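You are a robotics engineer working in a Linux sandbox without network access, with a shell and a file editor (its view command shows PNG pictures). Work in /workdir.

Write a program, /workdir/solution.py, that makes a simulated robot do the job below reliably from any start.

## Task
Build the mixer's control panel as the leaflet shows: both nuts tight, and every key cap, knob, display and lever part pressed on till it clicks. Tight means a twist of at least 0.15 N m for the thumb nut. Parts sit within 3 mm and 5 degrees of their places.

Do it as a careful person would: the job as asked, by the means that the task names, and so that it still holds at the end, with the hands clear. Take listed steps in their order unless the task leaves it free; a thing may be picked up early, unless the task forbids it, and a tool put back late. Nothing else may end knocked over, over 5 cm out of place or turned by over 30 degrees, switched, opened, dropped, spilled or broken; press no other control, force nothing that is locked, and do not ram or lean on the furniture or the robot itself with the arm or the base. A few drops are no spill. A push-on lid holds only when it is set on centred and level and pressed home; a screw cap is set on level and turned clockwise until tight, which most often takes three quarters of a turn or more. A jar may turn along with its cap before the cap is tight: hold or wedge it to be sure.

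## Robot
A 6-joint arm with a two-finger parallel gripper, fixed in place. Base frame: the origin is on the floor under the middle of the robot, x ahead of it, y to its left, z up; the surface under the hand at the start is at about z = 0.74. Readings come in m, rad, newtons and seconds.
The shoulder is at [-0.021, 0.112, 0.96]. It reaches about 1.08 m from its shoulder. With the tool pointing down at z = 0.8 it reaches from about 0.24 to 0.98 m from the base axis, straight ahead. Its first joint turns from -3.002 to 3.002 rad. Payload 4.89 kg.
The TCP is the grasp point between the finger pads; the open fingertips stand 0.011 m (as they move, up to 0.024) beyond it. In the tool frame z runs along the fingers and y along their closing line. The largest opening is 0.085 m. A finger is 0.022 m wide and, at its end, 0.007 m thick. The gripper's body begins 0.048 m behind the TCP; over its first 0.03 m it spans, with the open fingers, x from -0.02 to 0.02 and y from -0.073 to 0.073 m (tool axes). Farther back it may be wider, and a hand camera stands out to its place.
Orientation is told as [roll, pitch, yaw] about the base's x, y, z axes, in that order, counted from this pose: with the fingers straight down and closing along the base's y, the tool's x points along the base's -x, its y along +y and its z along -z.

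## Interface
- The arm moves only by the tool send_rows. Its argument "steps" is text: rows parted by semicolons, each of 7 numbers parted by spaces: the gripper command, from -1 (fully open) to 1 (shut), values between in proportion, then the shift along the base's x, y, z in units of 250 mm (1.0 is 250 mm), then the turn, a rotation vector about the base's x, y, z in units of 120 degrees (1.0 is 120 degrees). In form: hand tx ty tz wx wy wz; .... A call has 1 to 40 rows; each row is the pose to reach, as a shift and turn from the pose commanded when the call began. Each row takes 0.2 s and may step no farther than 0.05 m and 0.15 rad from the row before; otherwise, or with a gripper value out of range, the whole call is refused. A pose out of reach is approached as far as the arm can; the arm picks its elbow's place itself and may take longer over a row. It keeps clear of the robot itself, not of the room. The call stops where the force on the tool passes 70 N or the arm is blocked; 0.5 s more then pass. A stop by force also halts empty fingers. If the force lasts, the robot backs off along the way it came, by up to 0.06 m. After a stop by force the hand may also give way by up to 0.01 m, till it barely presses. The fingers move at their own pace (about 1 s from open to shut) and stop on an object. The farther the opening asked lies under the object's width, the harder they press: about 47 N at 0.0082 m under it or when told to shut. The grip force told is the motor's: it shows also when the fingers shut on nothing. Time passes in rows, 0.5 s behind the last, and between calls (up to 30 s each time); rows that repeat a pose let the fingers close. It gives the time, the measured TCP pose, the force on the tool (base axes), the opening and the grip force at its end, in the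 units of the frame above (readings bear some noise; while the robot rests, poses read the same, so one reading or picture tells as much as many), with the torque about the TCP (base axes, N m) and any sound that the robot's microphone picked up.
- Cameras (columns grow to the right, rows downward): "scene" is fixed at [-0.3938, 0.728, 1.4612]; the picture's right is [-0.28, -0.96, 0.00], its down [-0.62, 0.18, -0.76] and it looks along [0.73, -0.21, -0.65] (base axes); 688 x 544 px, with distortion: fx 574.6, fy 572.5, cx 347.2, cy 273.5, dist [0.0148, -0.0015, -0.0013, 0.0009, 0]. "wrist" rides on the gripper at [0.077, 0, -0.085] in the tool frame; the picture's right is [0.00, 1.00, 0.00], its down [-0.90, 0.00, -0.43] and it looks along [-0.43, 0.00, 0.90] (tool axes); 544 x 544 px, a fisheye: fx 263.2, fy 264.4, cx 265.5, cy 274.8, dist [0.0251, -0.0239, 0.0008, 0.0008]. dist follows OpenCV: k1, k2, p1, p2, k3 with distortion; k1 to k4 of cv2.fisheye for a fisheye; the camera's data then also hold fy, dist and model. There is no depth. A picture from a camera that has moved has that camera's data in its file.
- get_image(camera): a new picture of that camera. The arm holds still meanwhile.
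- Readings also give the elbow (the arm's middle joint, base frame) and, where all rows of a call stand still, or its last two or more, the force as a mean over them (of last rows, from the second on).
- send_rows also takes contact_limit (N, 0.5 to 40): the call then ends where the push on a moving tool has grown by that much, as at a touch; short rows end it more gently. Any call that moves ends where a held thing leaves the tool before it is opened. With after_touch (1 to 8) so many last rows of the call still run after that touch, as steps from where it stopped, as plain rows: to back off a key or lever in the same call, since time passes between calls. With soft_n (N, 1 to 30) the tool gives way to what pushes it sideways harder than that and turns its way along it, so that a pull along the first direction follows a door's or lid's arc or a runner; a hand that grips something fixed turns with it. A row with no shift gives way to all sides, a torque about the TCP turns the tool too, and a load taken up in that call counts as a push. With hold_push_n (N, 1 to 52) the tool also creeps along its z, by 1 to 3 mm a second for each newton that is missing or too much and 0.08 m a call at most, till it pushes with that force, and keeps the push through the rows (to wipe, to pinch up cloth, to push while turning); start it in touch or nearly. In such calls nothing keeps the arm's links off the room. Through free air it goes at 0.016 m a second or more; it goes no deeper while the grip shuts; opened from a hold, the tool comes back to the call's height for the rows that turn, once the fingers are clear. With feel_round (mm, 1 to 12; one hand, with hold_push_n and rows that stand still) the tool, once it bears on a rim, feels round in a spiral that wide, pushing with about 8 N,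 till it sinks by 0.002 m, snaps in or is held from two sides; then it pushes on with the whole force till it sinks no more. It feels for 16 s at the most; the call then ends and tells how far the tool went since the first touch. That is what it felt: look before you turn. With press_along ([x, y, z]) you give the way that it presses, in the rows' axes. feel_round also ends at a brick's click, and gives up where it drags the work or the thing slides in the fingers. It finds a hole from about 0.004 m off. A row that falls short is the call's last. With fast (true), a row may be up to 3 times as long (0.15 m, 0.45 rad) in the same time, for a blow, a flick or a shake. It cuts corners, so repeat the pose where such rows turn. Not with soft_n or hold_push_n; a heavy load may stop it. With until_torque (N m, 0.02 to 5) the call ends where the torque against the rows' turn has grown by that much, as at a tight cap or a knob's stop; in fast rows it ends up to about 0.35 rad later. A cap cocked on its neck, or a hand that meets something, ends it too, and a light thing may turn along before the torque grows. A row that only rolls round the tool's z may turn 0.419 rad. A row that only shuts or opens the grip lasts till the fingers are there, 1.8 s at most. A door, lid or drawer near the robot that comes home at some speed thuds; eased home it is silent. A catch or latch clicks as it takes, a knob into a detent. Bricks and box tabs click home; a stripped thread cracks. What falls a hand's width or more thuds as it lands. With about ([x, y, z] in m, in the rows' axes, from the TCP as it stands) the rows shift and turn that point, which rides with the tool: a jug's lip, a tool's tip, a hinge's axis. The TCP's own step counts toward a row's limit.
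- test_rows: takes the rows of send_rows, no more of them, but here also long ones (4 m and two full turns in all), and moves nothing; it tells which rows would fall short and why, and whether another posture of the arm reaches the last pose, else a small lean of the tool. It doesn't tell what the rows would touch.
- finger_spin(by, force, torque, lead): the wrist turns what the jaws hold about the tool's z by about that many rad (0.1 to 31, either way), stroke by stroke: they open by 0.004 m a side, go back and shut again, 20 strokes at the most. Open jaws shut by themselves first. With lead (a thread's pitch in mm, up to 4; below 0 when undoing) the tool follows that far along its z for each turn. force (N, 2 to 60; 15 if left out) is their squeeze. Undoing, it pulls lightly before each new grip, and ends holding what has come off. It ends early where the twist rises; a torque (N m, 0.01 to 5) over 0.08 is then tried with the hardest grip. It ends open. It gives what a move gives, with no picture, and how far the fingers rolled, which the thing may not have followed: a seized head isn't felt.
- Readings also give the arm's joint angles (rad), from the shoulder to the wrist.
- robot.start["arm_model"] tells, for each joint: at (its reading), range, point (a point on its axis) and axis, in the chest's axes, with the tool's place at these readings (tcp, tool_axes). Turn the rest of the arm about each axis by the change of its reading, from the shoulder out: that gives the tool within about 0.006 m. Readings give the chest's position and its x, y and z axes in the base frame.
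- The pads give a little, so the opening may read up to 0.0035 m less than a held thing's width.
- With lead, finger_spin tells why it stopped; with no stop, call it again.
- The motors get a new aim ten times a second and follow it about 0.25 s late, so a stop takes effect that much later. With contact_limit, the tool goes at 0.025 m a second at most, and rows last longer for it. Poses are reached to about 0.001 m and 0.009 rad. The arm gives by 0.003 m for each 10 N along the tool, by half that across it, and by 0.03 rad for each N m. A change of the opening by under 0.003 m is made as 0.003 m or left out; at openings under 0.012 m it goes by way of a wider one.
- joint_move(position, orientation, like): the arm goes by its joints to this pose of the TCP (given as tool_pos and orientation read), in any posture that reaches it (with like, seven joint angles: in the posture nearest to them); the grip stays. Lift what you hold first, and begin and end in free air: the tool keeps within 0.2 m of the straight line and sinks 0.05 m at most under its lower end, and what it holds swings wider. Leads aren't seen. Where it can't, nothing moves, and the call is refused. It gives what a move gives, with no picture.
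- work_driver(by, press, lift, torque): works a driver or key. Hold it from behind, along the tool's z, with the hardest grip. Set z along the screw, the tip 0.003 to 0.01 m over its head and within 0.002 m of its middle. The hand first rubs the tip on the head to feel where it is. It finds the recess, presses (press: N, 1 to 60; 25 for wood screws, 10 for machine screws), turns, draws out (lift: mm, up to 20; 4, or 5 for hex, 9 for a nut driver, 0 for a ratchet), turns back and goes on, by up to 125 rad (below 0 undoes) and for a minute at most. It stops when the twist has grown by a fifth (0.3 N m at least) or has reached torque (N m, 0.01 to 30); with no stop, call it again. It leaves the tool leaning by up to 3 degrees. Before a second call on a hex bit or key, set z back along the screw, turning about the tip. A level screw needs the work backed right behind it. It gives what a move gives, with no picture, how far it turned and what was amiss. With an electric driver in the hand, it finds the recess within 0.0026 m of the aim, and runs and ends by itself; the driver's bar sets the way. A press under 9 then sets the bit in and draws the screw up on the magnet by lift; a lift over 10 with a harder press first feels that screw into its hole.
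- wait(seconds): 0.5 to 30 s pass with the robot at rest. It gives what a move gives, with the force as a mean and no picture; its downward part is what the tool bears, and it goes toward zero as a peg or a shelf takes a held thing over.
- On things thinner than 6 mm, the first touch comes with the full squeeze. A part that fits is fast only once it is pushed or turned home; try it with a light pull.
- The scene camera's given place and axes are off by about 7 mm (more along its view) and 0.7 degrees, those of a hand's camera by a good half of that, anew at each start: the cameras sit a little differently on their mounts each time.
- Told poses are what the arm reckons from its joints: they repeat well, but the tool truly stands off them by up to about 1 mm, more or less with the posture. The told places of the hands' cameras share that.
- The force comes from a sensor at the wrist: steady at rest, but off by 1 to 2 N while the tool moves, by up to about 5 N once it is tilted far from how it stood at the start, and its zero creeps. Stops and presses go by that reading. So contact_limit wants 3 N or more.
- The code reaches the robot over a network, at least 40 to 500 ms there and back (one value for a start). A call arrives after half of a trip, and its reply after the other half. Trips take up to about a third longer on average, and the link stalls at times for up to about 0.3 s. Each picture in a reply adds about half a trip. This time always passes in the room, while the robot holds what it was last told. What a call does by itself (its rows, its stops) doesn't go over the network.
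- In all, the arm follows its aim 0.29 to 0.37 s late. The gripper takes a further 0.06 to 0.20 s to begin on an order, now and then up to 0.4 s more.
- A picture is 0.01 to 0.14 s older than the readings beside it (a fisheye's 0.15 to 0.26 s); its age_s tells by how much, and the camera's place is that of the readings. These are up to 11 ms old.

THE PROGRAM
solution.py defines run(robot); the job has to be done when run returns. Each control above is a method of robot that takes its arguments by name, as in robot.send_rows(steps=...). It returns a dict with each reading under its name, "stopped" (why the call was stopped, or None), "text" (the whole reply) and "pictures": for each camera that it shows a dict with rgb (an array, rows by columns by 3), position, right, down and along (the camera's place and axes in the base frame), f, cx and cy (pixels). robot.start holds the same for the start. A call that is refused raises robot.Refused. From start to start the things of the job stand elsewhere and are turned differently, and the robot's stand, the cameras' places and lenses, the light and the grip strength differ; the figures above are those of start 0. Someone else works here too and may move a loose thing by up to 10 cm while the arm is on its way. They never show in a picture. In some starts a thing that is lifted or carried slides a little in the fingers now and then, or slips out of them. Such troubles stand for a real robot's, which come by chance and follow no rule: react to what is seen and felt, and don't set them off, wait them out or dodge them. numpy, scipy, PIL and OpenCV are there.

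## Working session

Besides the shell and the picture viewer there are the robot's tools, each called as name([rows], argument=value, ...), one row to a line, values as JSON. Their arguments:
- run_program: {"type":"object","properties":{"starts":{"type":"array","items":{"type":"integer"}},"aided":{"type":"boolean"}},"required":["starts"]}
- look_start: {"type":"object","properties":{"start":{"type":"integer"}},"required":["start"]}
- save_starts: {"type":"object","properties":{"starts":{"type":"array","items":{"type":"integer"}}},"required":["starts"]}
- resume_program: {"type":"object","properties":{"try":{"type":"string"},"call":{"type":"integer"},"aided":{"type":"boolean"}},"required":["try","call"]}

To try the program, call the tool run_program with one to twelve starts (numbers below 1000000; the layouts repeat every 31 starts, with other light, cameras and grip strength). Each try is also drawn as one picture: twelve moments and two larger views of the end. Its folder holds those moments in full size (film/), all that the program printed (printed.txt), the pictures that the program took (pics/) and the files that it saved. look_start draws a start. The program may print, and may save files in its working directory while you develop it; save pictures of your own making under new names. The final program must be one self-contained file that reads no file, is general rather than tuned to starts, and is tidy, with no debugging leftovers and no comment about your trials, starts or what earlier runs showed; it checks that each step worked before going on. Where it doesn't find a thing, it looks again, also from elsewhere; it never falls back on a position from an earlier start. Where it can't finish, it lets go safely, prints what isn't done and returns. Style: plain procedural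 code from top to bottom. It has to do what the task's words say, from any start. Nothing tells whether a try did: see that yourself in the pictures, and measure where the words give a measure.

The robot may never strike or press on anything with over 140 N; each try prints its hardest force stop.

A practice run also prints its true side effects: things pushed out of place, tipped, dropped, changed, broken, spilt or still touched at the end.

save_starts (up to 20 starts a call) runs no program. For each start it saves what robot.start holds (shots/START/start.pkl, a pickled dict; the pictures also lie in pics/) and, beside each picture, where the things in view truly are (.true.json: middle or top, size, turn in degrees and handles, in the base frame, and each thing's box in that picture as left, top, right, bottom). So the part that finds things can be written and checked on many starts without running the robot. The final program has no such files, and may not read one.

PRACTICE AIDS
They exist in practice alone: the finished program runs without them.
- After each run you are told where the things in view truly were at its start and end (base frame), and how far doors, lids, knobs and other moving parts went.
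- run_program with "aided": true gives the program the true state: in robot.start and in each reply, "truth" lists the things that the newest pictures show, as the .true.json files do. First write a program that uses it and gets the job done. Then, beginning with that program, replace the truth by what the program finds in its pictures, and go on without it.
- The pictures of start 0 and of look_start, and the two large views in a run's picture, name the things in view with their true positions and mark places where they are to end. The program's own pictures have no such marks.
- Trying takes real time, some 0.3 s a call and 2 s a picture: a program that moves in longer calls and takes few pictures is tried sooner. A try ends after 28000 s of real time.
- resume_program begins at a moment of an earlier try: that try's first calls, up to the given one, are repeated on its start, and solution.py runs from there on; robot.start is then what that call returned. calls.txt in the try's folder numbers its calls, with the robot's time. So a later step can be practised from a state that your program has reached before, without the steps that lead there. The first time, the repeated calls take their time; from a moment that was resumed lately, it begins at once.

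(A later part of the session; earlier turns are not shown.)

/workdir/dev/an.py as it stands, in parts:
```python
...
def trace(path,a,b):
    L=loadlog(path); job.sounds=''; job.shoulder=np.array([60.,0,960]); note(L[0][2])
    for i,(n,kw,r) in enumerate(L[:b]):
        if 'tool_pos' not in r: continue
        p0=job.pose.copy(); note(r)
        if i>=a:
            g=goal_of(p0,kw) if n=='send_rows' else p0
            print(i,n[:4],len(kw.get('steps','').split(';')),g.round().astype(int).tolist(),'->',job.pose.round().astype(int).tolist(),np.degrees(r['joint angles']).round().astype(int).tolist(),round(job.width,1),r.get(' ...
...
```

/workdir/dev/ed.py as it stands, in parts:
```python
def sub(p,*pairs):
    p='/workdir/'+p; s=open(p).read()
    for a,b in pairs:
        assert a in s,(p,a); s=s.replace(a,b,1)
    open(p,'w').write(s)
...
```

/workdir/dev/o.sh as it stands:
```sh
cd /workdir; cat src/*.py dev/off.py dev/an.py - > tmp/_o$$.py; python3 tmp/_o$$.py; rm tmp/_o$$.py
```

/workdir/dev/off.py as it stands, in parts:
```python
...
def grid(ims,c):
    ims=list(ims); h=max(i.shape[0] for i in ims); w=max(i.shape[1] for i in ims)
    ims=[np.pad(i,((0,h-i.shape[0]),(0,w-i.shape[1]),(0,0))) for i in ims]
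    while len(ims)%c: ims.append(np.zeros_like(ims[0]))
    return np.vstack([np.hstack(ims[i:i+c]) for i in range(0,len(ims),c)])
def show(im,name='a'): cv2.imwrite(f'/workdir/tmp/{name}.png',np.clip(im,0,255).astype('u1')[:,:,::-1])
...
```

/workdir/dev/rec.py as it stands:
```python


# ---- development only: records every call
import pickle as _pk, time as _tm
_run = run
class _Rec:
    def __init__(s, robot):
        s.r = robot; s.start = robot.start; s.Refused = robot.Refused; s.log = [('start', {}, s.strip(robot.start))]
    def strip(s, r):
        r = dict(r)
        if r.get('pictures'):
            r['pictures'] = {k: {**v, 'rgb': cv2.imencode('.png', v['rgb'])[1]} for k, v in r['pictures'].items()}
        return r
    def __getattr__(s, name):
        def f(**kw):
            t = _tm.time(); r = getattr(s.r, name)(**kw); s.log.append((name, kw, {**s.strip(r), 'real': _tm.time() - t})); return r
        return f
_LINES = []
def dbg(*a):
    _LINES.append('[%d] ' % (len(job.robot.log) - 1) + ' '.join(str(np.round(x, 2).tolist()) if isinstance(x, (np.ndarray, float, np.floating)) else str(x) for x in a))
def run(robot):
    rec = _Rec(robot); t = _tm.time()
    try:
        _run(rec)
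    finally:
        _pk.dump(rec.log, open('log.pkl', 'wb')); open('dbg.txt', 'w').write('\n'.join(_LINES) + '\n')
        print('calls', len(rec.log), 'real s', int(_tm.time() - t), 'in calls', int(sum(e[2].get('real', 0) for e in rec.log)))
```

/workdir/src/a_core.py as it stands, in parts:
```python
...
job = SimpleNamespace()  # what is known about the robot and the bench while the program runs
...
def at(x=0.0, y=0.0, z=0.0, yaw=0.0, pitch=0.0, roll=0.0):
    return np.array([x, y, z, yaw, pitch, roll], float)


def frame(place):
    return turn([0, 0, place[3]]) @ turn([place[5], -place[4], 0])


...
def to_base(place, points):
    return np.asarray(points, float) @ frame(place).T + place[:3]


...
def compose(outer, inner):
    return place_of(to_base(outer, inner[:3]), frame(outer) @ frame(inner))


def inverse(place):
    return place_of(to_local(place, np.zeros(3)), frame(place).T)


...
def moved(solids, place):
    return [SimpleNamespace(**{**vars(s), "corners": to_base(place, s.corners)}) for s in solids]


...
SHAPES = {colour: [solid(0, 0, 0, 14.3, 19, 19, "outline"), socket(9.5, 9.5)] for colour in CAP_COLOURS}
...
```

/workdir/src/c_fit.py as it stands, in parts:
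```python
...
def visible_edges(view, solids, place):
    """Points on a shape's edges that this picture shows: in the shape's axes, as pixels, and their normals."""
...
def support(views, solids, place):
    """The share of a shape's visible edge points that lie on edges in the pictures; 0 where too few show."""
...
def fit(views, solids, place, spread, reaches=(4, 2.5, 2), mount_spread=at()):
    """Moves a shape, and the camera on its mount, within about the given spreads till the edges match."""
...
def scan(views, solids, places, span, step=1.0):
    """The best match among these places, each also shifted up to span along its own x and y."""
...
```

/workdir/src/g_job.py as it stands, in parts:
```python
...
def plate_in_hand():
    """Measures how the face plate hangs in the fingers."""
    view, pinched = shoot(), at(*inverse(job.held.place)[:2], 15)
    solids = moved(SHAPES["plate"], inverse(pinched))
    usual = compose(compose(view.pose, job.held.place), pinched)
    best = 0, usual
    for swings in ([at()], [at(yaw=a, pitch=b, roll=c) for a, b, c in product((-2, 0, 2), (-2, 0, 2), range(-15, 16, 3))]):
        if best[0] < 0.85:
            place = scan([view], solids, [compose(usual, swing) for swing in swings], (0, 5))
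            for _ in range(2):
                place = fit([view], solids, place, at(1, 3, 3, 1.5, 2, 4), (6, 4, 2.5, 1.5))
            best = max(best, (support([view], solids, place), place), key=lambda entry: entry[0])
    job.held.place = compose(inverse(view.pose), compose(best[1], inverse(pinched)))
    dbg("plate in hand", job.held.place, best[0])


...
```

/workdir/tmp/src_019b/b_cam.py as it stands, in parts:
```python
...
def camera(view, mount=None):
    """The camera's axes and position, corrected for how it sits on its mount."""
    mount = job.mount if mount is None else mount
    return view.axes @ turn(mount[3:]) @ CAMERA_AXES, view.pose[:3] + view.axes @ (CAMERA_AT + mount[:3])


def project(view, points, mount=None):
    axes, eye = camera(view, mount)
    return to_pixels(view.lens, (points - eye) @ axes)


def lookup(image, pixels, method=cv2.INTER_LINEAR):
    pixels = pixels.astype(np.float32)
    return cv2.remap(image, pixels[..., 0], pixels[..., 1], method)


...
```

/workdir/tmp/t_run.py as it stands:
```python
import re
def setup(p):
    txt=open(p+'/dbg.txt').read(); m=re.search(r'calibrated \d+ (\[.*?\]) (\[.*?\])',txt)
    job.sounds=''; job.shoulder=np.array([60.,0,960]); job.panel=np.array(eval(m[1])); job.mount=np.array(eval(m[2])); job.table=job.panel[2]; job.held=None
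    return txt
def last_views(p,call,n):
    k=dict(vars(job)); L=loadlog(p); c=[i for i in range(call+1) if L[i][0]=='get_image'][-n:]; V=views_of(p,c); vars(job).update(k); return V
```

run_program(starts=[17,19,21,22,25,26,28,29])

```text
start 17: the program ran to its end; ended at 492 s after 138 calls; force stops 0; side effects: none; picture: runs/020_start17/film.png
truly, at the start (base frame, m): panel chassis middle [0.541, 0.61, 0.764], turned 121.0 degrees; face plate middle [0.339, 0.864, 0.756], turned -44.0 degrees; thumb nut middle [0.443, 0.499, 0.748], turned 101.0 degrees; thumb nut middle [0.431, 0.45, 0.748], turned 52.0 degrees; red key cap middle [0.172, 0.775, 0.747], turned 55.0 degrees; red key cap middle [0.211, 0.815, 0.747], turned 18.0 degrees; red key cap middle [0.095, 0.742, 0.747], turned -95.0 degrees; red key cap middle [0.196, 0.692, 0.747], turned 178.0 degrees; green key cap middle [0.768, 0.504, 0.747], turned -87.0 degrees; green key cap middle [0.656, 0.288, 0.747], turned -61.0 degrees; green key cap middle [0.636, 0.343, 0.747], turned 168.0 degrees; green key cap middle [0.564, 0.785, 0.747], turned 149.0 degrees; white key cap middle [0.407, 0.534, 0.747], turned -85.0 degrees; yellow key cap middle [0.566, 0.341, 0.747], turned 2.0 degrees; blue key cap middle [0.816, 0.38, 0.747], turned 13.0 degrees; audio knob middle [0.128, 0.798, 0.749], turned 71.0 degrees
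truly, at the end (base frame, m): panel chassis middle [0.54, 0.61, 0.764], turned 121.0 degrees; face plate middle [0.539, 0.61, 0.789], turned 121.0 degrees; thumb nut middle [0.443, 0.499, 0.748], turned 101.0 degrees; thumb nut middle [0.546, 0.487, 0.784], turned 54.0 degrees; red key cap middle [0.172, 0.775, 0.747], turned 55.0 degrees; red key cap middle [0.211, 0.815, 0.747], turned 18.0 degrees; red key cap middle [0.095, 0.742, 0.747], turned -95.0 degrees; red key cap middle [0.196, 0.692, 0.747], turned 178.0 degrees; green key cap middle [0.768, 0.504, 0.747], turned -87.0 degrees; green key cap middle [0.656, 0.288, 0.747], turned -61.0 degrees; green key cap middle [0.636, 0.343, 0.747], turned 168.0 degrees; green key cap middle [0.564, 0.785, 0.747], turned 149.0 degrees; white key cap middle [0.407, 0.534, 0.747], turned -85.0 degrees; yellow key cap middle [0.566, 0.341, 0.747], turned 2.0 degrees; blue key cap middle [0.816, 0.38, 0.747], turned 13.0 degrees; audio knob middle [0.128, 0.798, 0.749], turned 71.0 degrees
calls 139 real s 854 in calls 743

start 19: the program ran to its end; ended at 461 s after 137 calls; force stops 0; side effects: none; picture: runs/020_start19/film.png
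truly, at the start (base frame, m): panel chassis middle [0.501, 0.431, 0.764], turned -52.0 degrees; face plate middle [0.322, 0.743, 0.756], turned -46.0 degrees; thumb nut middle [0.64, 0.508, 0.748], turned 152.0 degrees; thumb nut middle [0.619, 0.272, 0.748], turned -100.0 degrees; red key cap middle [0.107, 0.621, 0.747], turned 62.0 degrees; red key cap middle [0.195, 0.626, 0.747], turned -20.0 degrees; red key cap middle [0.114, 0.705, 0.747], turned -39.0 degrees; red key cap middle [0.2, 0.69, 0.747], turned -120.0 degrees; green key cap middle [0.739, 0.369, 0.747], turned 172.0 degrees; green key cap middle [0.787, 0.39, 0.747], turned -136.0 degrees; green key cap middle [0.568, 0.221, 0.747], turned -130.0 degrees; green key cap middle [0.7, 0.086, 0.747], turned 33.0 degrees; white key cap middle [0.597, 0.164, 0.747], turned -130.0 degrees; yellow key cap middle [0.933, 0.456, 0.747], turned -131.0 degrees; blue key cap middle [0.468, 0.285, 0.747], turned -169.0 degrees; audio knob middle [0.4, 0.353, 0.749], turned -96.0 degrees
truly, at the end (base frame, m): panel chassis middle [0.5, 0.431, 0.764], turned -52.0 degrees; face plate middle [0.5, 0.431, 0.789], turned -52.0 degrees; thumb nut middle [0.64, 0.508, 0.748], turned 152.0 degrees; thumb nut middle [0.479, 0.551, 0.784], turned 1.0 degrees; red key cap middle [0.107, 0.621, 0.747], turned 62.0 degrees; red key cap middle [0.195, 0.626, 0.747], turned -20.0 degrees; red key cap middle [0.114, 0.705, 0.747], turned -39.0 degrees; red key cap middle [0.2, 0.69, 0.747], turned -120.0 degrees; green key cap middle [0.739, 0.369, 0.747], turned 172.0 degrees; green key cap middle [0.787, 0.39, 0.747], turned -136.0 degrees; green key cap middle [0.568, 0.221, 0.747], turned -130.0 degrees; green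 key cap middle [0.7, 0.086, 0.747], turned 33.0 degrees; white key cap middle [0.597, 0.164, 0.747], turned -130.0 degrees; yellow key cap middle [0.933, 0.456, 0.747], turned -131.0 degrees; blue key cap middle [0.468, 0.285, 0.747], turned -169.0 degrees; audio knob middle [0.4, 0.353, 0.749], turned -96.0 degrees
calls 138 real s 861 in calls 750

start 21: the program ran to its end; ended at 503 s after 162 calls; force stops 0; side effects: none; picture: runs/020_start21/film.png
truly, at the start (base frame, m): panel chassis middle [0.522, 0.595, 0.764], turned 121.0 degrees; face plate middle [0.242, 0.877, 0.756], turned 69.0 degrees; thumb nut middle [0.329, 0.552, 0.748], turned 126.0 degrees; thumb nut middle [0.868, 0.37, 0.748], turned 165.0 degrees; red key cap middle [0.074, 0.75, 0.747], turned 171.0 degrees; red key cap middle [0.319, 0.708, 0.747], turned -176.0 degrees; red key cap middle [0.202, 0.588, 0.747], turned 163.0 degrees; red key cap middle [0.231, 0.549, 0.747], turned -44.0 degrees; green key cap middle [0.704, 0.329, 0.747], turned 3.0 degrees; green key cap middle [0.596, 0.383, 0.747], turned 6.0 degrees; green key cap middle [0.503, 0.27, 0.747], turned -125.0 degrees; green key cap middle [0.714, 0.484, 0.747], turned -109.0 degrees; white key cap middle [0.445, 0.469, 0.747], turned -45.0 degrees; yellow key cap middle [0.382, 0.379, 0.747], turned -60.0 degrees; blue key cap middle [0.701, 0.415, 0.747], turned 29.0 degrees; audio knob middle [0.303, 0.587, 0.749], turned 104.0 degrees
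truly, at the end (base frame, m): panel chassis middle [0.522, 0.595, 0.764], turned 121.0 degrees; face plate middle [0.522, 0.595, 0.789], turned 121.0 degrees; thumb nut middle [0.527, 0.472, 0.784], turned 143.0 degrees; thumb nut middle [0.868, 0.37, 0.748], turned 165.0 degrees; red key cap middle [0.074, 0.75, 0.747], turned 171.0 degrees; red key cap middle [0.319, 0.708, 0.747], turned -176.0 degrees; red key cap middle [0.202, 0.588, 0.747], turned 163.0 degrees; red key cap middle [0.231, 0.549, 0.747], turned -44.0 degrees; green key cap middle [0.704, 0.329, 0.747], turned 3.0 degrees; green key cap middle [0.596, 0.383, 0.747], turned 6.0 degrees; green key cap middle [0.503, 0.27, 0.747], turned -125.0 degrees; green key cap middle [0.714, 0.484, 0.747], turned -109.0 degrees; white key cap middle [0.445, 0.469, 0.747], turned -45.0 degrees; yellow key cap middle [0.382, 0.379, 0.747], turned -60.0 degrees; blue key cap middle [0.701, 0.415, 0.747], turned 29.0 degrees; audio knob middle [0.303, 0.587, 0.749], turned 104.0 degrees
calls 163 real s 884 in calls 750

start 22: the program ran to its end; ended at 523 s after 163 calls; force stops 0; side effects: none; picture: runs/020_start22/film.png
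truly, at the start (base frame, m): panel chassis middle [0.501, 0.588, 0.764], turned -138.0 degrees; face plate middle [0.181, 0.934, 0.756], turned 60.0 degrees; thumb nut middle [0.484, 0.79, 0.748], turned 53.0 degrees; thumb nut middle [0.31, 0.525, 0.748], turned -87.0 degrees; red key cap middle [0.308, 0.709, 0.747], turned -36.0 degrees; red key cap middle [0.319, 0.773, 0.747], turned 125.0 degrees; red key cap middle [0.252, 0.68, 0.747], turned -86.0 degrees; red key cap middle [0.132, 0.704, 0.747], turned 157.0 degrees; green key cap middle [0.735, 0.5, 0.747], turned 0.0 degrees; green key cap middle [0.726, 0.574, 0.747], turned -141.0 degrees; green key cap middle [0.615, 0.742, 0.747], turned -49.0 degrees; green key cap middle [0.732, 0.411, 0.747], turned 111.0 degrees; white key cap middle [0.834, 0.349, 0.747], turned 30.0 degrees; yellow key cap middle [0.505, 0.396, 0.747], turned 171.0 degrees; blue key cap middle [0.687, 0.602, 0.747], turned -92.0 degrees; audio knob middle [0.337, 0.491, 0.749], turned -141.0 degrees
truly, at the end (base frame, m): panel chassis middle [0.501, 0.588, 0.764], turned -138.0 degrees; face plate middle [0.501, 0.588, 0.789], turned -138.0 degrees; thumb nut middle [0.484, 0.79, 0.748], turned 53.0 degrees; thumb nut middle [0.62, 0.617, 0.784], turned -35.0 degrees; red key cap middle [0.308, 0.708, 0.747], turned -37.0 degrees; red key cap middle [0.317, 0.776, 0.747], turned 123.0 degrees; red key cap middle [0.248, 0.682, 0.747], turned -87.0 degrees; red key cap middle [0.132, 0.704, 0.747], turned 157.0 degrees; green key cap middle [0.735, 0.5, 0.747], turned 0.0 degrees; green key cap middle [0.726, 0.574, 0.747], turned -141.0 degrees; green key cap middle [0.615, 0.742, 0.747], turned -49.0 degrees;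 green key cap middle [0.732, 0.411, 0.747], turned 111.0 degrees; white key cap middle [0.834, 0.349, 0.747], turned 30.0 degrees; yellow key cap middle [0.505, 0.396, 0.747], turned 171.0 degrees; blue key cap middle [0.687, 0.602, 0.747], turned -92.0 degrees; audio knob middle [0.337, 0.491, 0.749], turned -141.0 degrees
calls 164 real s 880 in calls 763

start 25: the program ran to its end; ended at 532 s after 163 calls; force stops 0; side effects: none; picture: runs/020_start25/film.png
truly, at the start (base frame, m): panel chassis middle [0.548, 0.514, 0.764], turned 129.0 degrees; face plate middle [0.343, 0.802, 0.756], turned -42.0 degrees; thumb nut middle [0.763, 0.509, 0.748], turned 140.0 degrees; thumb nut middle [0.927, 0.543, 0.748], turned 137.0 degrees; red key cap middle [0.226, 0.629, 0.747], turned -103.0 degrees; red key cap middle [0.154, 0.735, 0.747], turned 156.0 degrees; red key cap middle [0.233, 0.715, 0.747], turned 142.0 degrees; red key cap middle [0.662, 0.619, 0.747], turned 140.0 degrees; green key cap middle [0.722, 0.281, 0.747], turned -136.0 degrees; green key cap middle [0.765, 0.319, 0.747], turned -179.0 degrees; green key cap middle [0.603, 0.652, 0.747], turned 154.0 degrees; green key cap middle [0.546, 0.758, 0.747], turned -123.0 degrees; white key cap middle [0.641, 0.341, 0.747], turned 140.0 degrees; yellow key cap middle [0.832, 0.523, 0.747], turned 4.0 degrees; blue key cap middle [0.679, 0.378, 0.747], turned -92.0 degrees; audio knob middle [0.354, 0.474, 0.749], turned 73.0 degrees
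truly, at the end (base frame, m): panel chassis middle [0.548, 0.514, 0.764], turned 129.0 degrees; face plate middle [0.549, 0.514, 0.789], turned 128.0 degrees; thumb nut middle [0.57, 0.394, 0.784], turned 47.0 degrees; thumb nut middle [0.927, 0.543, 0.748], turned 137.0 degrees; red key cap middle [0.226, 0.629, 0.747], turned -103.0 degrees; red key cap middle [0.154, 0.735, 0.747], turned 156.0 degrees; red key cap middle [0.233, 0.715, 0.747], turned 142.0 degrees; red key cap middle [0.662, 0.619, 0.747], turned 140.0 degrees; green key cap middle [0.722, 0.281, 0.747], turned -136.0 degrees; green key cap middle [0.765, 0.319, 0.747], turned -179.0 degrees; green key cap middle [0.603, 0.652, 0.747], turned 154.0 degrees; green key cap middle [0.546, 0.758, 0.747], turned -123.0 degrees; white key cap middle [0.641, 0.341, 0.747], turned 140.0 degrees; yellow key cap middle [0.832, 0.523, 0.747], turned 4.0 degrees; blue key cap middle [0.679, 0.378, 0.747], turned -92.0 degrees; audio knob middle [0.354, 0.474, 0.749], turned 73.0 degrees
calls 164 real s 887 in calls 779

start 26: the program ran to its end; ended at 499 s after 135 calls; force stops 0; side effects: none; picture: runs/020_start26/film.png
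truly, at the start (base frame, m): panel chassis middle [0.619, 0.561, 0.764], turned -151.0 degrees; face plate middle [0.418, 0.858, 0.756], turned -43.0 degrees; thumb nut middle [0.93, 0.434, 0.748], turned -38.0 degrees; thumb nut middle [0.839, 0.262, 0.748], turned 92.0 degrees; red key cap middle [0.343, 0.55, 0.747], turned -97.0 degrees; red key cap middle [0.469, 0.436, 0.747], turned -122.0 degrees; red key cap middle [0.326, 0.724, 0.747], turned 125.0 degrees; red key cap middle [0.382, 0.639, 0.747], turned -86.0 degrees; green key cap middle [0.812, 0.516, 0.747], turned -62.0 degrees; green key cap middle [0.792, 0.655, 0.747], turned -87.0 degrees; green key cap middle [0.642, 0.371, 0.747], turned -163.0 degrees; green key cap middle [0.768, 0.437, 0.747], turned -39.0 degrees; white key cap middle [0.854, 0.21, 0.747], turned 43.0 degrees; yellow key cap middle [0.607, 0.325, 0.747], turned 2.0 degrees; blue key cap middle [1.024, 0.379, 0.747], turned 175.0 degrees; audio knob middle [0.541, 0.365, 0.749], turned -1.0 degrees
truly, at the end (base frame, m): panel chassis middle [0.619, 0.561, 0.764], turned -151.0 degrees; face plate middle [0.619, 0.56, 0.789], turned -151.0 degrees; thumb nut middle [0.93, 0.434, 0.748], turned -38.0 degrees; thumb nut middle [0.742, 0.563, 0.784], turned 83.0 degrees; red key cap middle [0.343, 0.55, 0.747], turned -97.0 degrees; red key cap middle [0.469, 0.436, 0.747], turned -122.0 degrees; red key cap middle [0.326, 0.724, 0.747], turned 125.0 degrees; red key cap middle [0.382, 0.639, 0.747], turned -86.0 degrees; green key cap middle [0.812, 0.516, 0.747], turned -62.0 degrees; green key cap middle [0.792, 0.655, 0.747], turned -87.0 degrees; green key cap middle [0.642, 0.371, 0.747], turned -163.0 degrees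; green key cap middle [0.768, 0.437, 0.747], turned -39.0 degrees; white key cap middle [0.854, 0.21, 0.747], turned 43.0 degrees; yellow key cap middle [0.607, 0.325, 0.747], turned 2.0 degrees; blue key cap middle [1.024, 0.379, 0.747], turned 175.0 degrees; audio knob middle [0.541, 0.365, 0.749], turned -1.0 degrees
calls 136 real s 900 in calls 785

start 28: the program ran to its end; ended at 493 s after 158 calls; force stops 0; side effects: none; picture: runs/020_start28/film.png
truly, at the start (base frame, m): panel chassis middle [0.636, 0.396, 0.764], turned -45.0 degrees; face plate middle [0.436, 0.71, 0.756], turned -129.0 degrees; thumb nut middle [0.833, 0.266, 0.748], turned -87.0 degrees; thumb nut middle [0.69, 0.181, 0.748], turned -147.0 degrees; red key cap middle [0.399, 0.472, 0.747], turned 42.0 degrees; red key cap middle [0.338, 0.548, 0.747], turned 180.0 degrees; red key cap middle [0.256, 0.632, 0.747], turned 9.0 degrees; red key cap middle [0.481, 0.554, 0.747], turned 54.0 degrees; green key cap middle [0.878, 0.138, 0.747], turned -9.0 degrees; green key cap middle [0.897, 0.325, 0.747], turned -36.0 degrees; green key cap middle [0.852, 0.196, 0.747], turned 48.0 degrees; green key cap middle [0.511, 0.298, 0.747], turned 29.0 degrees; white key cap middle [0.604, 0.229, 0.747], turned 95.0 degrees; yellow key cap middle [0.817, 0.081, 0.747], turned -2.0 degrees; blue key cap middle [1.045, 0.191, 0.747], turned 126.0 degrees; audio knob middle [0.732, 0.23, 0.749], turned 116.0 degrees
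truly, at the end (base frame, m): panel chassis middle [0.636, 0.396, 0.764], turned -45.0 degrees; face plate middle [0.636, 0.395, 0.789], turned -45.0 degrees; thumb nut middle [0.833, 0.266, 0.748], turned -87.0 degrees; thumb nut middle [0.601, 0.513, 0.784], turned 147.0 degrees; red key cap middle [0.399, 0.472, 0.747], turned 42.0 degrees; red key cap middle [0.338, 0.548, 0.747], turned 180.0 degrees; red key cap middle [0.256, 0.632, 0.747], turned 9.0 degrees; red key cap middle [0.481, 0.553, 0.747], turned 55.0 degrees; green key cap middle [0.878, 0.138, 0.747], turned -9.0 degrees; green key cap middle [0.897, 0.325, 0.747], turned -36.0 degrees; green key cap middle [0.852, 0.196, 0.747], turned 48.0 degrees; green key cap middle [0.511, 0.298, 0.747], turned 29.0 degrees; white key cap middle [0.604, 0.229, 0.747], turned 95.0 degrees; yellow key cap middle [0.817, 0.081, 0.747], turned -2.0 degrees; blue key cap middle [1.045, 0.191, 0.747], turned 126.0 degrees; audio knob middle [0.732, 0.23, 0.749], turned 116.0 degrees
calls 159 real s 852 in calls 738

start 29: the program ran to its end; ended at 494 s after 132 calls; force stops 0; side effects: none; picture: runs/020_start29/film.png
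truly, at the start (base frame, m): panel chassis middle [0.454, 0.567, 0.764], turned 58.0 degrees; face plate middle [0.277, 0.773, 0.756], turned -45.0 degrees; thumb nut middle [0.724, 0.418, 0.748], turned 79.0 degrees; thumb nut middle [0.404, 0.359, 0.748], turned 113.0 degrees; red key cap middle [0.169, 0.541, 0.747], turned -51.0 degrees; red key cap middle [0.281, 0.435, 0.747], turned 99.0 degrees; red key cap middle [0.165, 0.594, 0.747], turned -42.0 degrees; red key cap middle [0.227, 0.574, 0.747], turned -88.0 degrees; green key cap middle [0.425, 0.296, 0.747], turned -44.0 degrees; green key cap middle [0.765, 0.166, 0.747], turned -99.0 degrees; green key cap middle [0.653, 0.099, 0.747], turned 0.0 degrees; green key cap middle [0.639, 0.206, 0.747], turned 5.0 degrees; white key cap middle [0.808, 0.387, 0.747], turned -104.0 degrees; yellow key cap middle [0.484, 0.312, 0.747], turned 93.0 degrees; blue key cap middle [0.564, 0.359, 0.747], turned 21.0 degrees; audio knob middle [0.182, 0.659, 0.749], turned -25.0 degrees
truly, at the end (base frame, m): panel chassis middle [0.454, 0.567, 0.764], turned 58.0 degrees; face plate middle [0.455, 0.567, 0.789], turned 58.0 degrees; thumb nut middle [0.724, 0.418, 0.748], turned 79.0 degrees; thumb nut middle [0.348, 0.506, 0.784], turned -50.0 degrees; red key cap middle [0.187, 0.496, 0.747], turned -81.0 degrees; red key cap middle [0.281, 0.435, 0.747], turned 99.0 degrees; red key cap middle [0.156, 0.527, 0.747], turned -41.0 degrees; red key cap middle [0.268, 0.501, 0.747], turned -79.0 degrees; green key cap middle [0.425, 0.296, 0.747], turned -44.0 degrees; green key cap middle [0.765, 0.166, 0.747], turned -99.0 degrees; green key cap middle [0.653, 0.099, 0.747], turned 0.0 degrees; green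 key cap middle [0.639, 0.206, 0.747], turned 5.0 degrees; white key cap middle [0.808, 0.387, 0.747], turned -104.0 degrees; yellow key cap middle [0.484, 0.312, 0.747], turned 93.0 degrees; blue key cap middle [0.564, 0.359, 0.747], turned 21.0 degrees; audio knob middle [0.129, 0.595, 0.749], turned -138.0 degrees
calls 133 real s 829 in calls 723
```

```bash
cd /workdir; for r in runs/020*; do echo == $r; grep -E "DROP|TROUBLE|fallen|lies|on chassis" $r/dbg.txt | sed -E 's/\.[0-9]+([],])/\1/g' | cut -c1-120; done
```

```text
== runs/020_start17
[37] TROUBLE there is no clear way for the arm
[60] DROP [230, 34, 71, -127, 0, -0]
[62] TROUBLE let go on purpose
[67] fallen plate [396, 788, 766, -3, 2, -13] 0.96 0.96 0.96 0.96 0.96 0.54
[83] TROUBLE the face plate has to be taken anew
[108] plate on chassis [-0, 0, 34, 0, 0, -0]
[112] plate lies [-0, 0, 33, 0, 0, -0] 0.99
== runs/020_start19
[41] DROP [-209, 22, 71, 2, 0, -0]
[43] TROUBLE let go on purpose
[48] fallen plate [394, 606, 768, -49, 11, -0] 0.98 0.98 0.98 0.98 0.98 0.98
[64] TROUBLE the face plate has to be taken anew
[80] DROP [-291, 38, 71, 4, 0, -0]
[82] TROUBLE let go on purpose
[87] fallen plate [355, 681, 739, -47, -0, -0] 0.96 0.96 0.96 0.37 0.29 0.31
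[107] plate on chassis [-0, -0, 33, -0, -0, -0]
[111] plate lies [-0, -0, 33, -0, -0, -0] 0.96
== runs/020_start21
[39] DROP [229, 45, 71, -25, -0, -0]
[41] TROUBLE let go on purpose
[46] fallen plate [369, 764, 767, 94, -11, 0] 0.99 0.99 0.99 0.99 0.99 0.99
[62] TROUBLE the face plate has to be taken anew
[85] TROUBLE the chassis or the face plate has been moved
[101] DROP [334, 20, 71, -37, -0, 0]
[103] TROUBLE let go on purpose
[108] fallen plate [333, 866, 738, 81, 0, -0] 0.99 0.99 0.99 0.34 0.27 0.27
[132] plate on chassis [0, 0, 34, 0, -0, 0]
[136] plate lies [0, -0, 33, 0, 0, 0] 0.97
== runs/020_start22
[42] DROP [50, -223, 73, -77, 0, -0]
[44] TROUBLE let go on purpose
[49] fallen plate [302, 738, 756, 134, -1, -0] 0.98 0.98 0.98 0.98 0.98 0.61
[65] TROUBLE the face plate has to be taken anew
[82] DROP [25, -364, 71, -127, -0, -0]
[84] TROUBLE let go on purpose
[89] fallen plate [244, 834, 749, 91, -0, -5] 0.99 0.99 0.99 0.99 0.35 0.35
[105] TROUBLE the face plate has to be taken anew
[132] plate on chassis [-0, 0, 34, 0, 0, 0]
[136] plate lies [-0, -0, 34, 0, -0, -0] 0.98
== runs/020_start25
[42] DROP [215, -10, 70, 90, -1, 0]
[44] TROUBLE let go on purpose
[49] fallen plate [416, 699, 756, -144, 0, 0] 1.0 1.0 1.0 1.0 0.5 0.4
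[65] TROUBLE the face plate has to be taken anew
[82] DROP [254, -13, 71, 136, 0, -0]
[84] TROUBLE let go on purpose
[90] fallen plate [398, 718, 758, -93, 5, 4] 1.0 1.0 1.0 1.0 1.0 0.48
[106] TROUBLE the face plate has to be taken anew
[133] plate on chassis [-0, -0, 33, 0, 0, 0]
[137] plate lies [-0, -0, 33, 0, 0, -0] 0.95
== runs/020_start26
[37] DROP [-31, -168, 72, 51, 0, -0]
[39] TROUBLE let go on purpose
[45] fallen plate [562, 724, 764, -99, 7, 5] 0.97 0.97 0.97 0.97 0.97 0.45
[61] TROUBLE the face plate has to be taken anew
[77] DROP [5, -279, 71, 84, 0, -0]
[79] TROUBLE let go on purpose
[84] fallen plate [480, 797, 739, -65, 0, 0] 0.99 0.99 0.6 0.4 0.36 0.52
[105] plate on chassis [0, 0, 33, -0, 0, -0]
[109] plate lies [-0, 0, 33, -0, 0, -0] 0.97
== runs/020_start28
[41] DROP [-219, 38, 72, -39, 0, 0]
[43] TROUBLE let go on purpose
[48] fallen plate [506, 574, 763, -83, 7, 4] 1.0 1.0 1.0 1.0 1.0 0.48
[64] TROUBLE the face plate has to be taken anew
[80] DROP [-302, 61, 72, -64, -0, -0]
[82] TROUBLE let go on purpose
[87] fallen plate [464, 648, 748, -109, 3, 1] 1.0 1.0 1.0 1.0 0.4 0.47
[103] TROUBLE the face plate has to be taken anew
[128] plate on chassis [-0, -0, 34, 0, -0, -0]
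[132] plate lies [0, -0, 33, 0, -0, 0] 0.92
== runs/020_start29
[42] DROP [85, 121, 72, 120, -0, 0]
[44] TROUBLE let go on purpose
[70] DROP [65, 204, 71, -165, -0, 0]
[72] TROUBLE let go on purpose
[78] fallen plate [319, 737, 739, -107, -0, 0] 0.99 0.99 0.99 0.55 0.59 0.48
[102] plate on chassis [0, -0, 33, 0, -0, -0]
[106] plate lies [0, -0, 33, 0, 0, -0] 1.0
```

```bash
cd /workdir; awk -F'[][]' '$2>=62 && $2<=90' runs/020_start21/dbg.txt | cut -c1-170; echo; awk -F'[][]' '$2>=36 && $2<=62' runs/020_start29/dbg.txt | cut -c1-170; (cat <<'E'
trace('runs/020_start29',42,58)
E
) | dev/o.sh
```

```text
[62] TROUBLE the face plate has to be taken anew
[65] follow [0.32, -0.13, -0.14] 1.0
[69] follow [-0.17, 0.07, -0.05] 0.92
[71] follow [4.82, -5.55, 0.19] 0.2
[71] follow [-17.99, -4.42, 3.97] 0.37
[85] search [0.86, 522.52, 594.8, 739.21, 120.62] [0.34, 527.74, 597.92, 739.21, -59.26]
[85] search [0.86, 290.89, 932.61, 739.21, 72.62] [0.42, 290.46, 931.3, 739.21, -107.38]
[85] survey [522.52, 594.8, 739.21, 120.62, -0.0, 0.0] [2.25, 0.27, 3.03, 0.2, -0.58, 0.11] green714,484 white445,469 grip364,454 stem758,440 blue699,414 green595,382 yel
[85] TROUBLE the chassis or the face plate has been moved
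[88] follow [0.0, 0.56, 0.03] 0.93

[39] took plate [0.17, 0.58, 0.11, 0.08, 0.29, -0.11] 8.9
[41] plate in hand [16.9, 129.7, -33.28, 89.5, -0.82, 0.3] 0.97
[42] DROP [85.15, 121.71, 72.2, 120.5, -0.54, 0.48]
[44] TROUBLE let go on purpose
[47] plate in hand [19.8, 128.38, -31.45, 88.71, -0.15, 11.6] 0.42
[56] follow [0.58, -0.2, -1.72] 0.34
[56] follow [1.18, -21.89, -5.83] 1.0
[60] follow [-0.02, 0.08, 0.02] 0.91
42 send 31 [525, 685, 844, 89, 0, 0] -> [525, 685, 844, 89, 0, 0] [46, 54, 0, 54, 108, 90, -43] 9.2  
43 send 3 [525, 685, 844, 89, 0, 0] -> [525, 685, 844, 89, 0, 0] [46, 54, 0, 54, 108, 90, -43] 23.7  
44 send 3 [525, 685, 844, 89, 0, 0] -> [525, 685, 843, 89, 0, 0] [47, 54, 0, 54, 108, 90, -43] 10.0  
45 send 3 [525, 685, 873, 89, 0, 0] -> [526, 685, 874, 89, 0, 0] [46, 53, 0, 52, 105, 90, -43] 10.7  
46 send 32 [197, 877, 821, -135, 0, 1] -> [196, 877, 821, -135, 0, 1] [73, 67, 0, 31, 98, 91, -152] 9.6  
48 send 4 [203, 881, 792, -134, 12, 0] -> [201, 879, 799, -134, 8, 1] [71, 81, 0, 5, 78, 87, -154] 9.6  
49 send 40 [202, 881, 767, -134, 11, 0] -> [202, 877, 782, -134, 10, 0] [71, 82, 0, 6, 79, 86, -155] 9.6  
50 send 7 [202, 881, 762, -134, 12, 0] -> [202, 877, 782, -134, 10, -1] [71, 81, 0, 7, 80, 85, -155] 9.6  
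51 send 2 [202, 877, 785, -134, 10, -1] -> [202, 877, 782, -134, 10, -1] [71, 81, 0, 7, 80, 85, -155] 9.6  
52 send 3 [202, 877, 782, -134, 10, -1] -> [202, 876, 782, -134, 10, -1] [71, 81, 0, 7, 79, 85, -155] 29.6  
53 send 4 [202, 876, 832, -134, 10, -1] -> [201, 875, 812, -134, 10, -1] [71, 81, 0, 2, 75, 85, -155] 29.6  
54 send 21 [253, 707, 886, 82, 1, 0] -> [253, 707, 886, 83, 1, 0] [64, 38, 0, 77, 116, 90, -18] 29.6  
55 send 6 [284, 799, 890, 74, 0, 0] -> [284, 799, 889, 74, 0, 0] [65, 52, 0, 51, 103, 90, -9] 29.6  
57 send 18 [420, 541, 883, -32, 0, 0] -> [420, 541, 883, -32, -1, 0] [44, 28, 0, 94, 122, 89, 76] 29.6  
```

```bash
cd /workdir; (cat tmp/t_run.py; cat <<'E'
p='runs/020_start29'; setup(p)
v=last_views(p,47,1)[0]; job.pose=v.pose
held=np.array([16.9, 129.7, -33.28, 89.5, -0.82, 0.3])
pinched = at(*inverse(held)[:2], 15); solids = moved(SHAPES["plate"], inverse(pinched)); usual = compose(compose(v.pose, held), pinched)
t=time.time()
place = scan([v], solids, [compose(usual, at(yaw=a, pitch=b, roll=c)) for a, b, c in product((-2, 0, 2), (-2, 0, 2), range(-36, 37, 3))], (0, 5))
for _ in range(2): place = fit([v], solids, place, at(1, 3, 3, 1.5, 2, 4), (6, 4, 2.5, 1.5))
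print(compose(inverse(usual),place).round(1),support([v],solids,place),time.time()-t)
im=v.image.copy()
for q in visible_edges(v,solids,place)[1]: cv2.circle(im,tuple(q.astype(int)),1,(255,0,255),-1)
show(im)
E
) | dev/o.sh
```

```text
[-1.4 -4.4  3.2 -0.7  0.7 11.4] 0.42134831460674155 1.393183708190918
```

View /workdir/tmp/a.png

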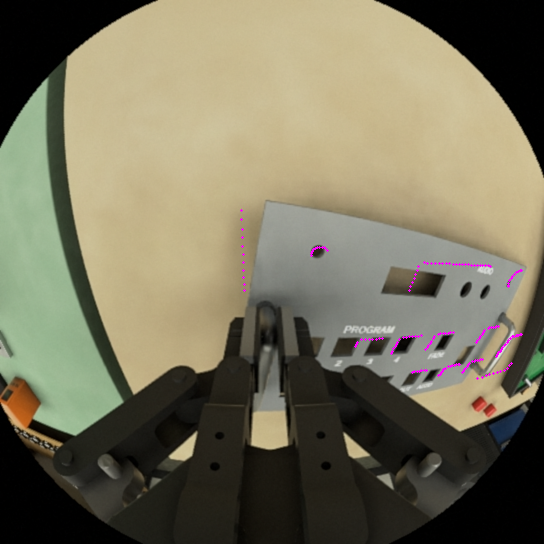

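```bash
cd /workdir; python3 - <<'E'
exec(open('/workdir/dev/ed.py').read())
sub('src/g_job.py',('    best = 0, usual\n','    best = 0.5, usual\n'),('range(-15, 16, 3))]','range(-27, 28, 3))]'))
E
(cat tmp/t_run.py; cat <<'E'
ims=[]
for p in ['runs/020_start%d'%s for s in (19,21,22,25,26,28)]:
    txt=setup(p); m=re.findall(r'\[14\] search (\[.*?\])',txt)[2]; l=eval(m); leaf=compose(at(*l[1:5]),at(roll=60))
    V=last_views(p,14,7); X,Y=np.meshgrid(np.linspace(-210,210,560),np.linspace(310,5,400))
    G=to_base(leaf,np.dstack([X,Y,0*X])); best=None; acc=0; W=1e-6
    for v in V:
        px=project(v,G); ray=camera(v)[1]-G; w=(lookup(v.clear,px,cv2.INTER_NEAREST)*np.clip(ray@frame(leaf)[:,2],0,None)/(ray**2).sum(-1)*300)**8
        acc=acc+lookup(v.image,px,cv2.INTER_CUBIC)*w[...,None]; W=W*1+w if not np.isscalar(W) else w+1e-12
    ims.append(acc/W[...,None])
show(grid(ims,3))
E
) | dev/o.sh
```

```text
(no output)
```

View /workdir/tmp/a.png

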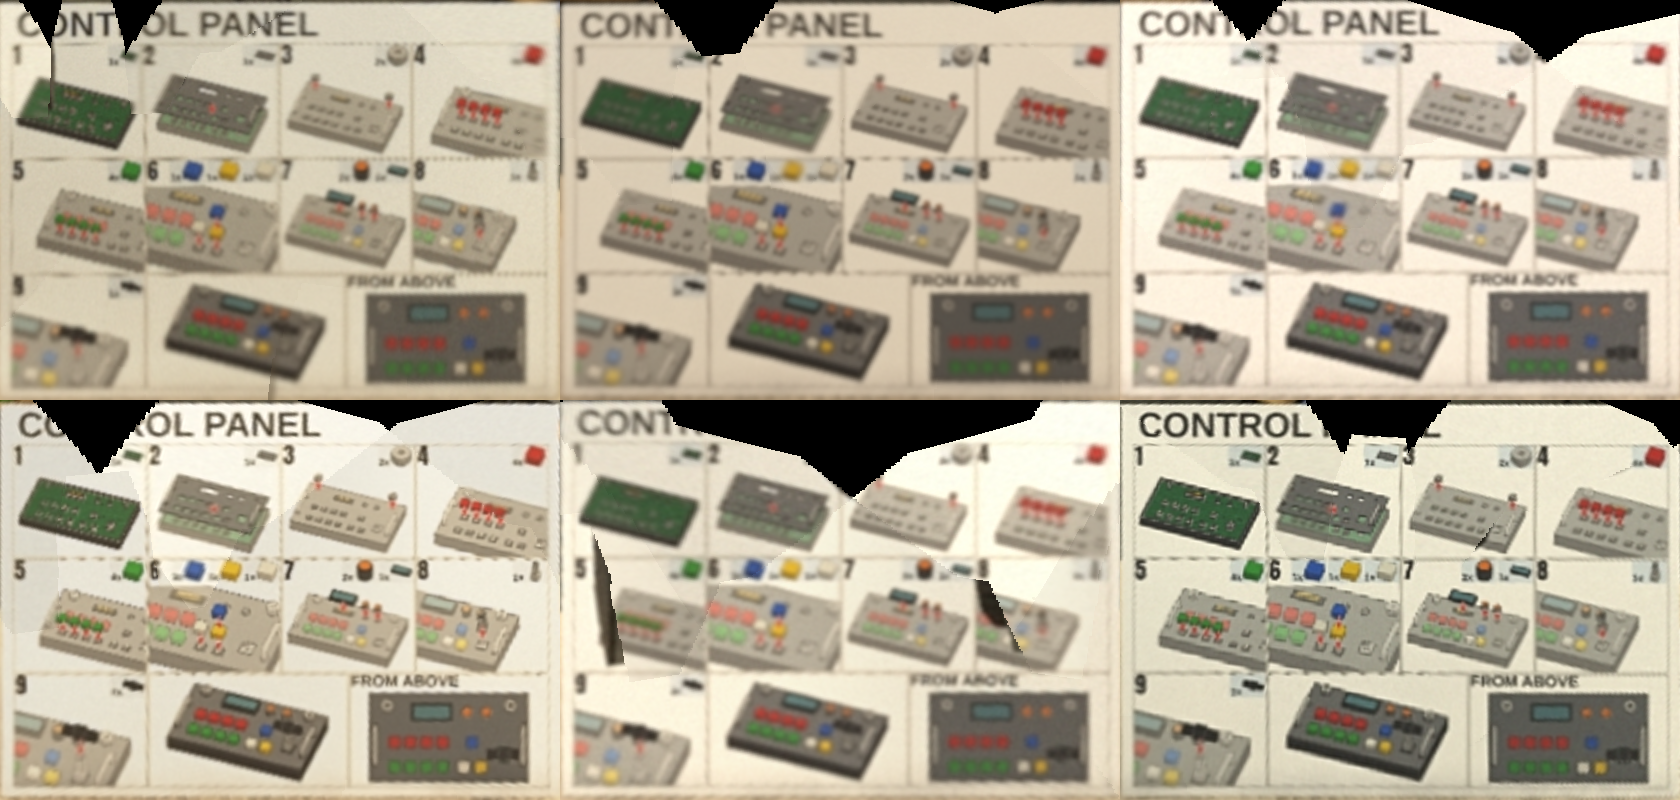

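```bash
cd /workdir; cat src/*.py dev/x_drop.py dev/rec.py > solution.py; python3 -c "import solution"; cp -r src tmp/src_021
```

```text
(no output)
```

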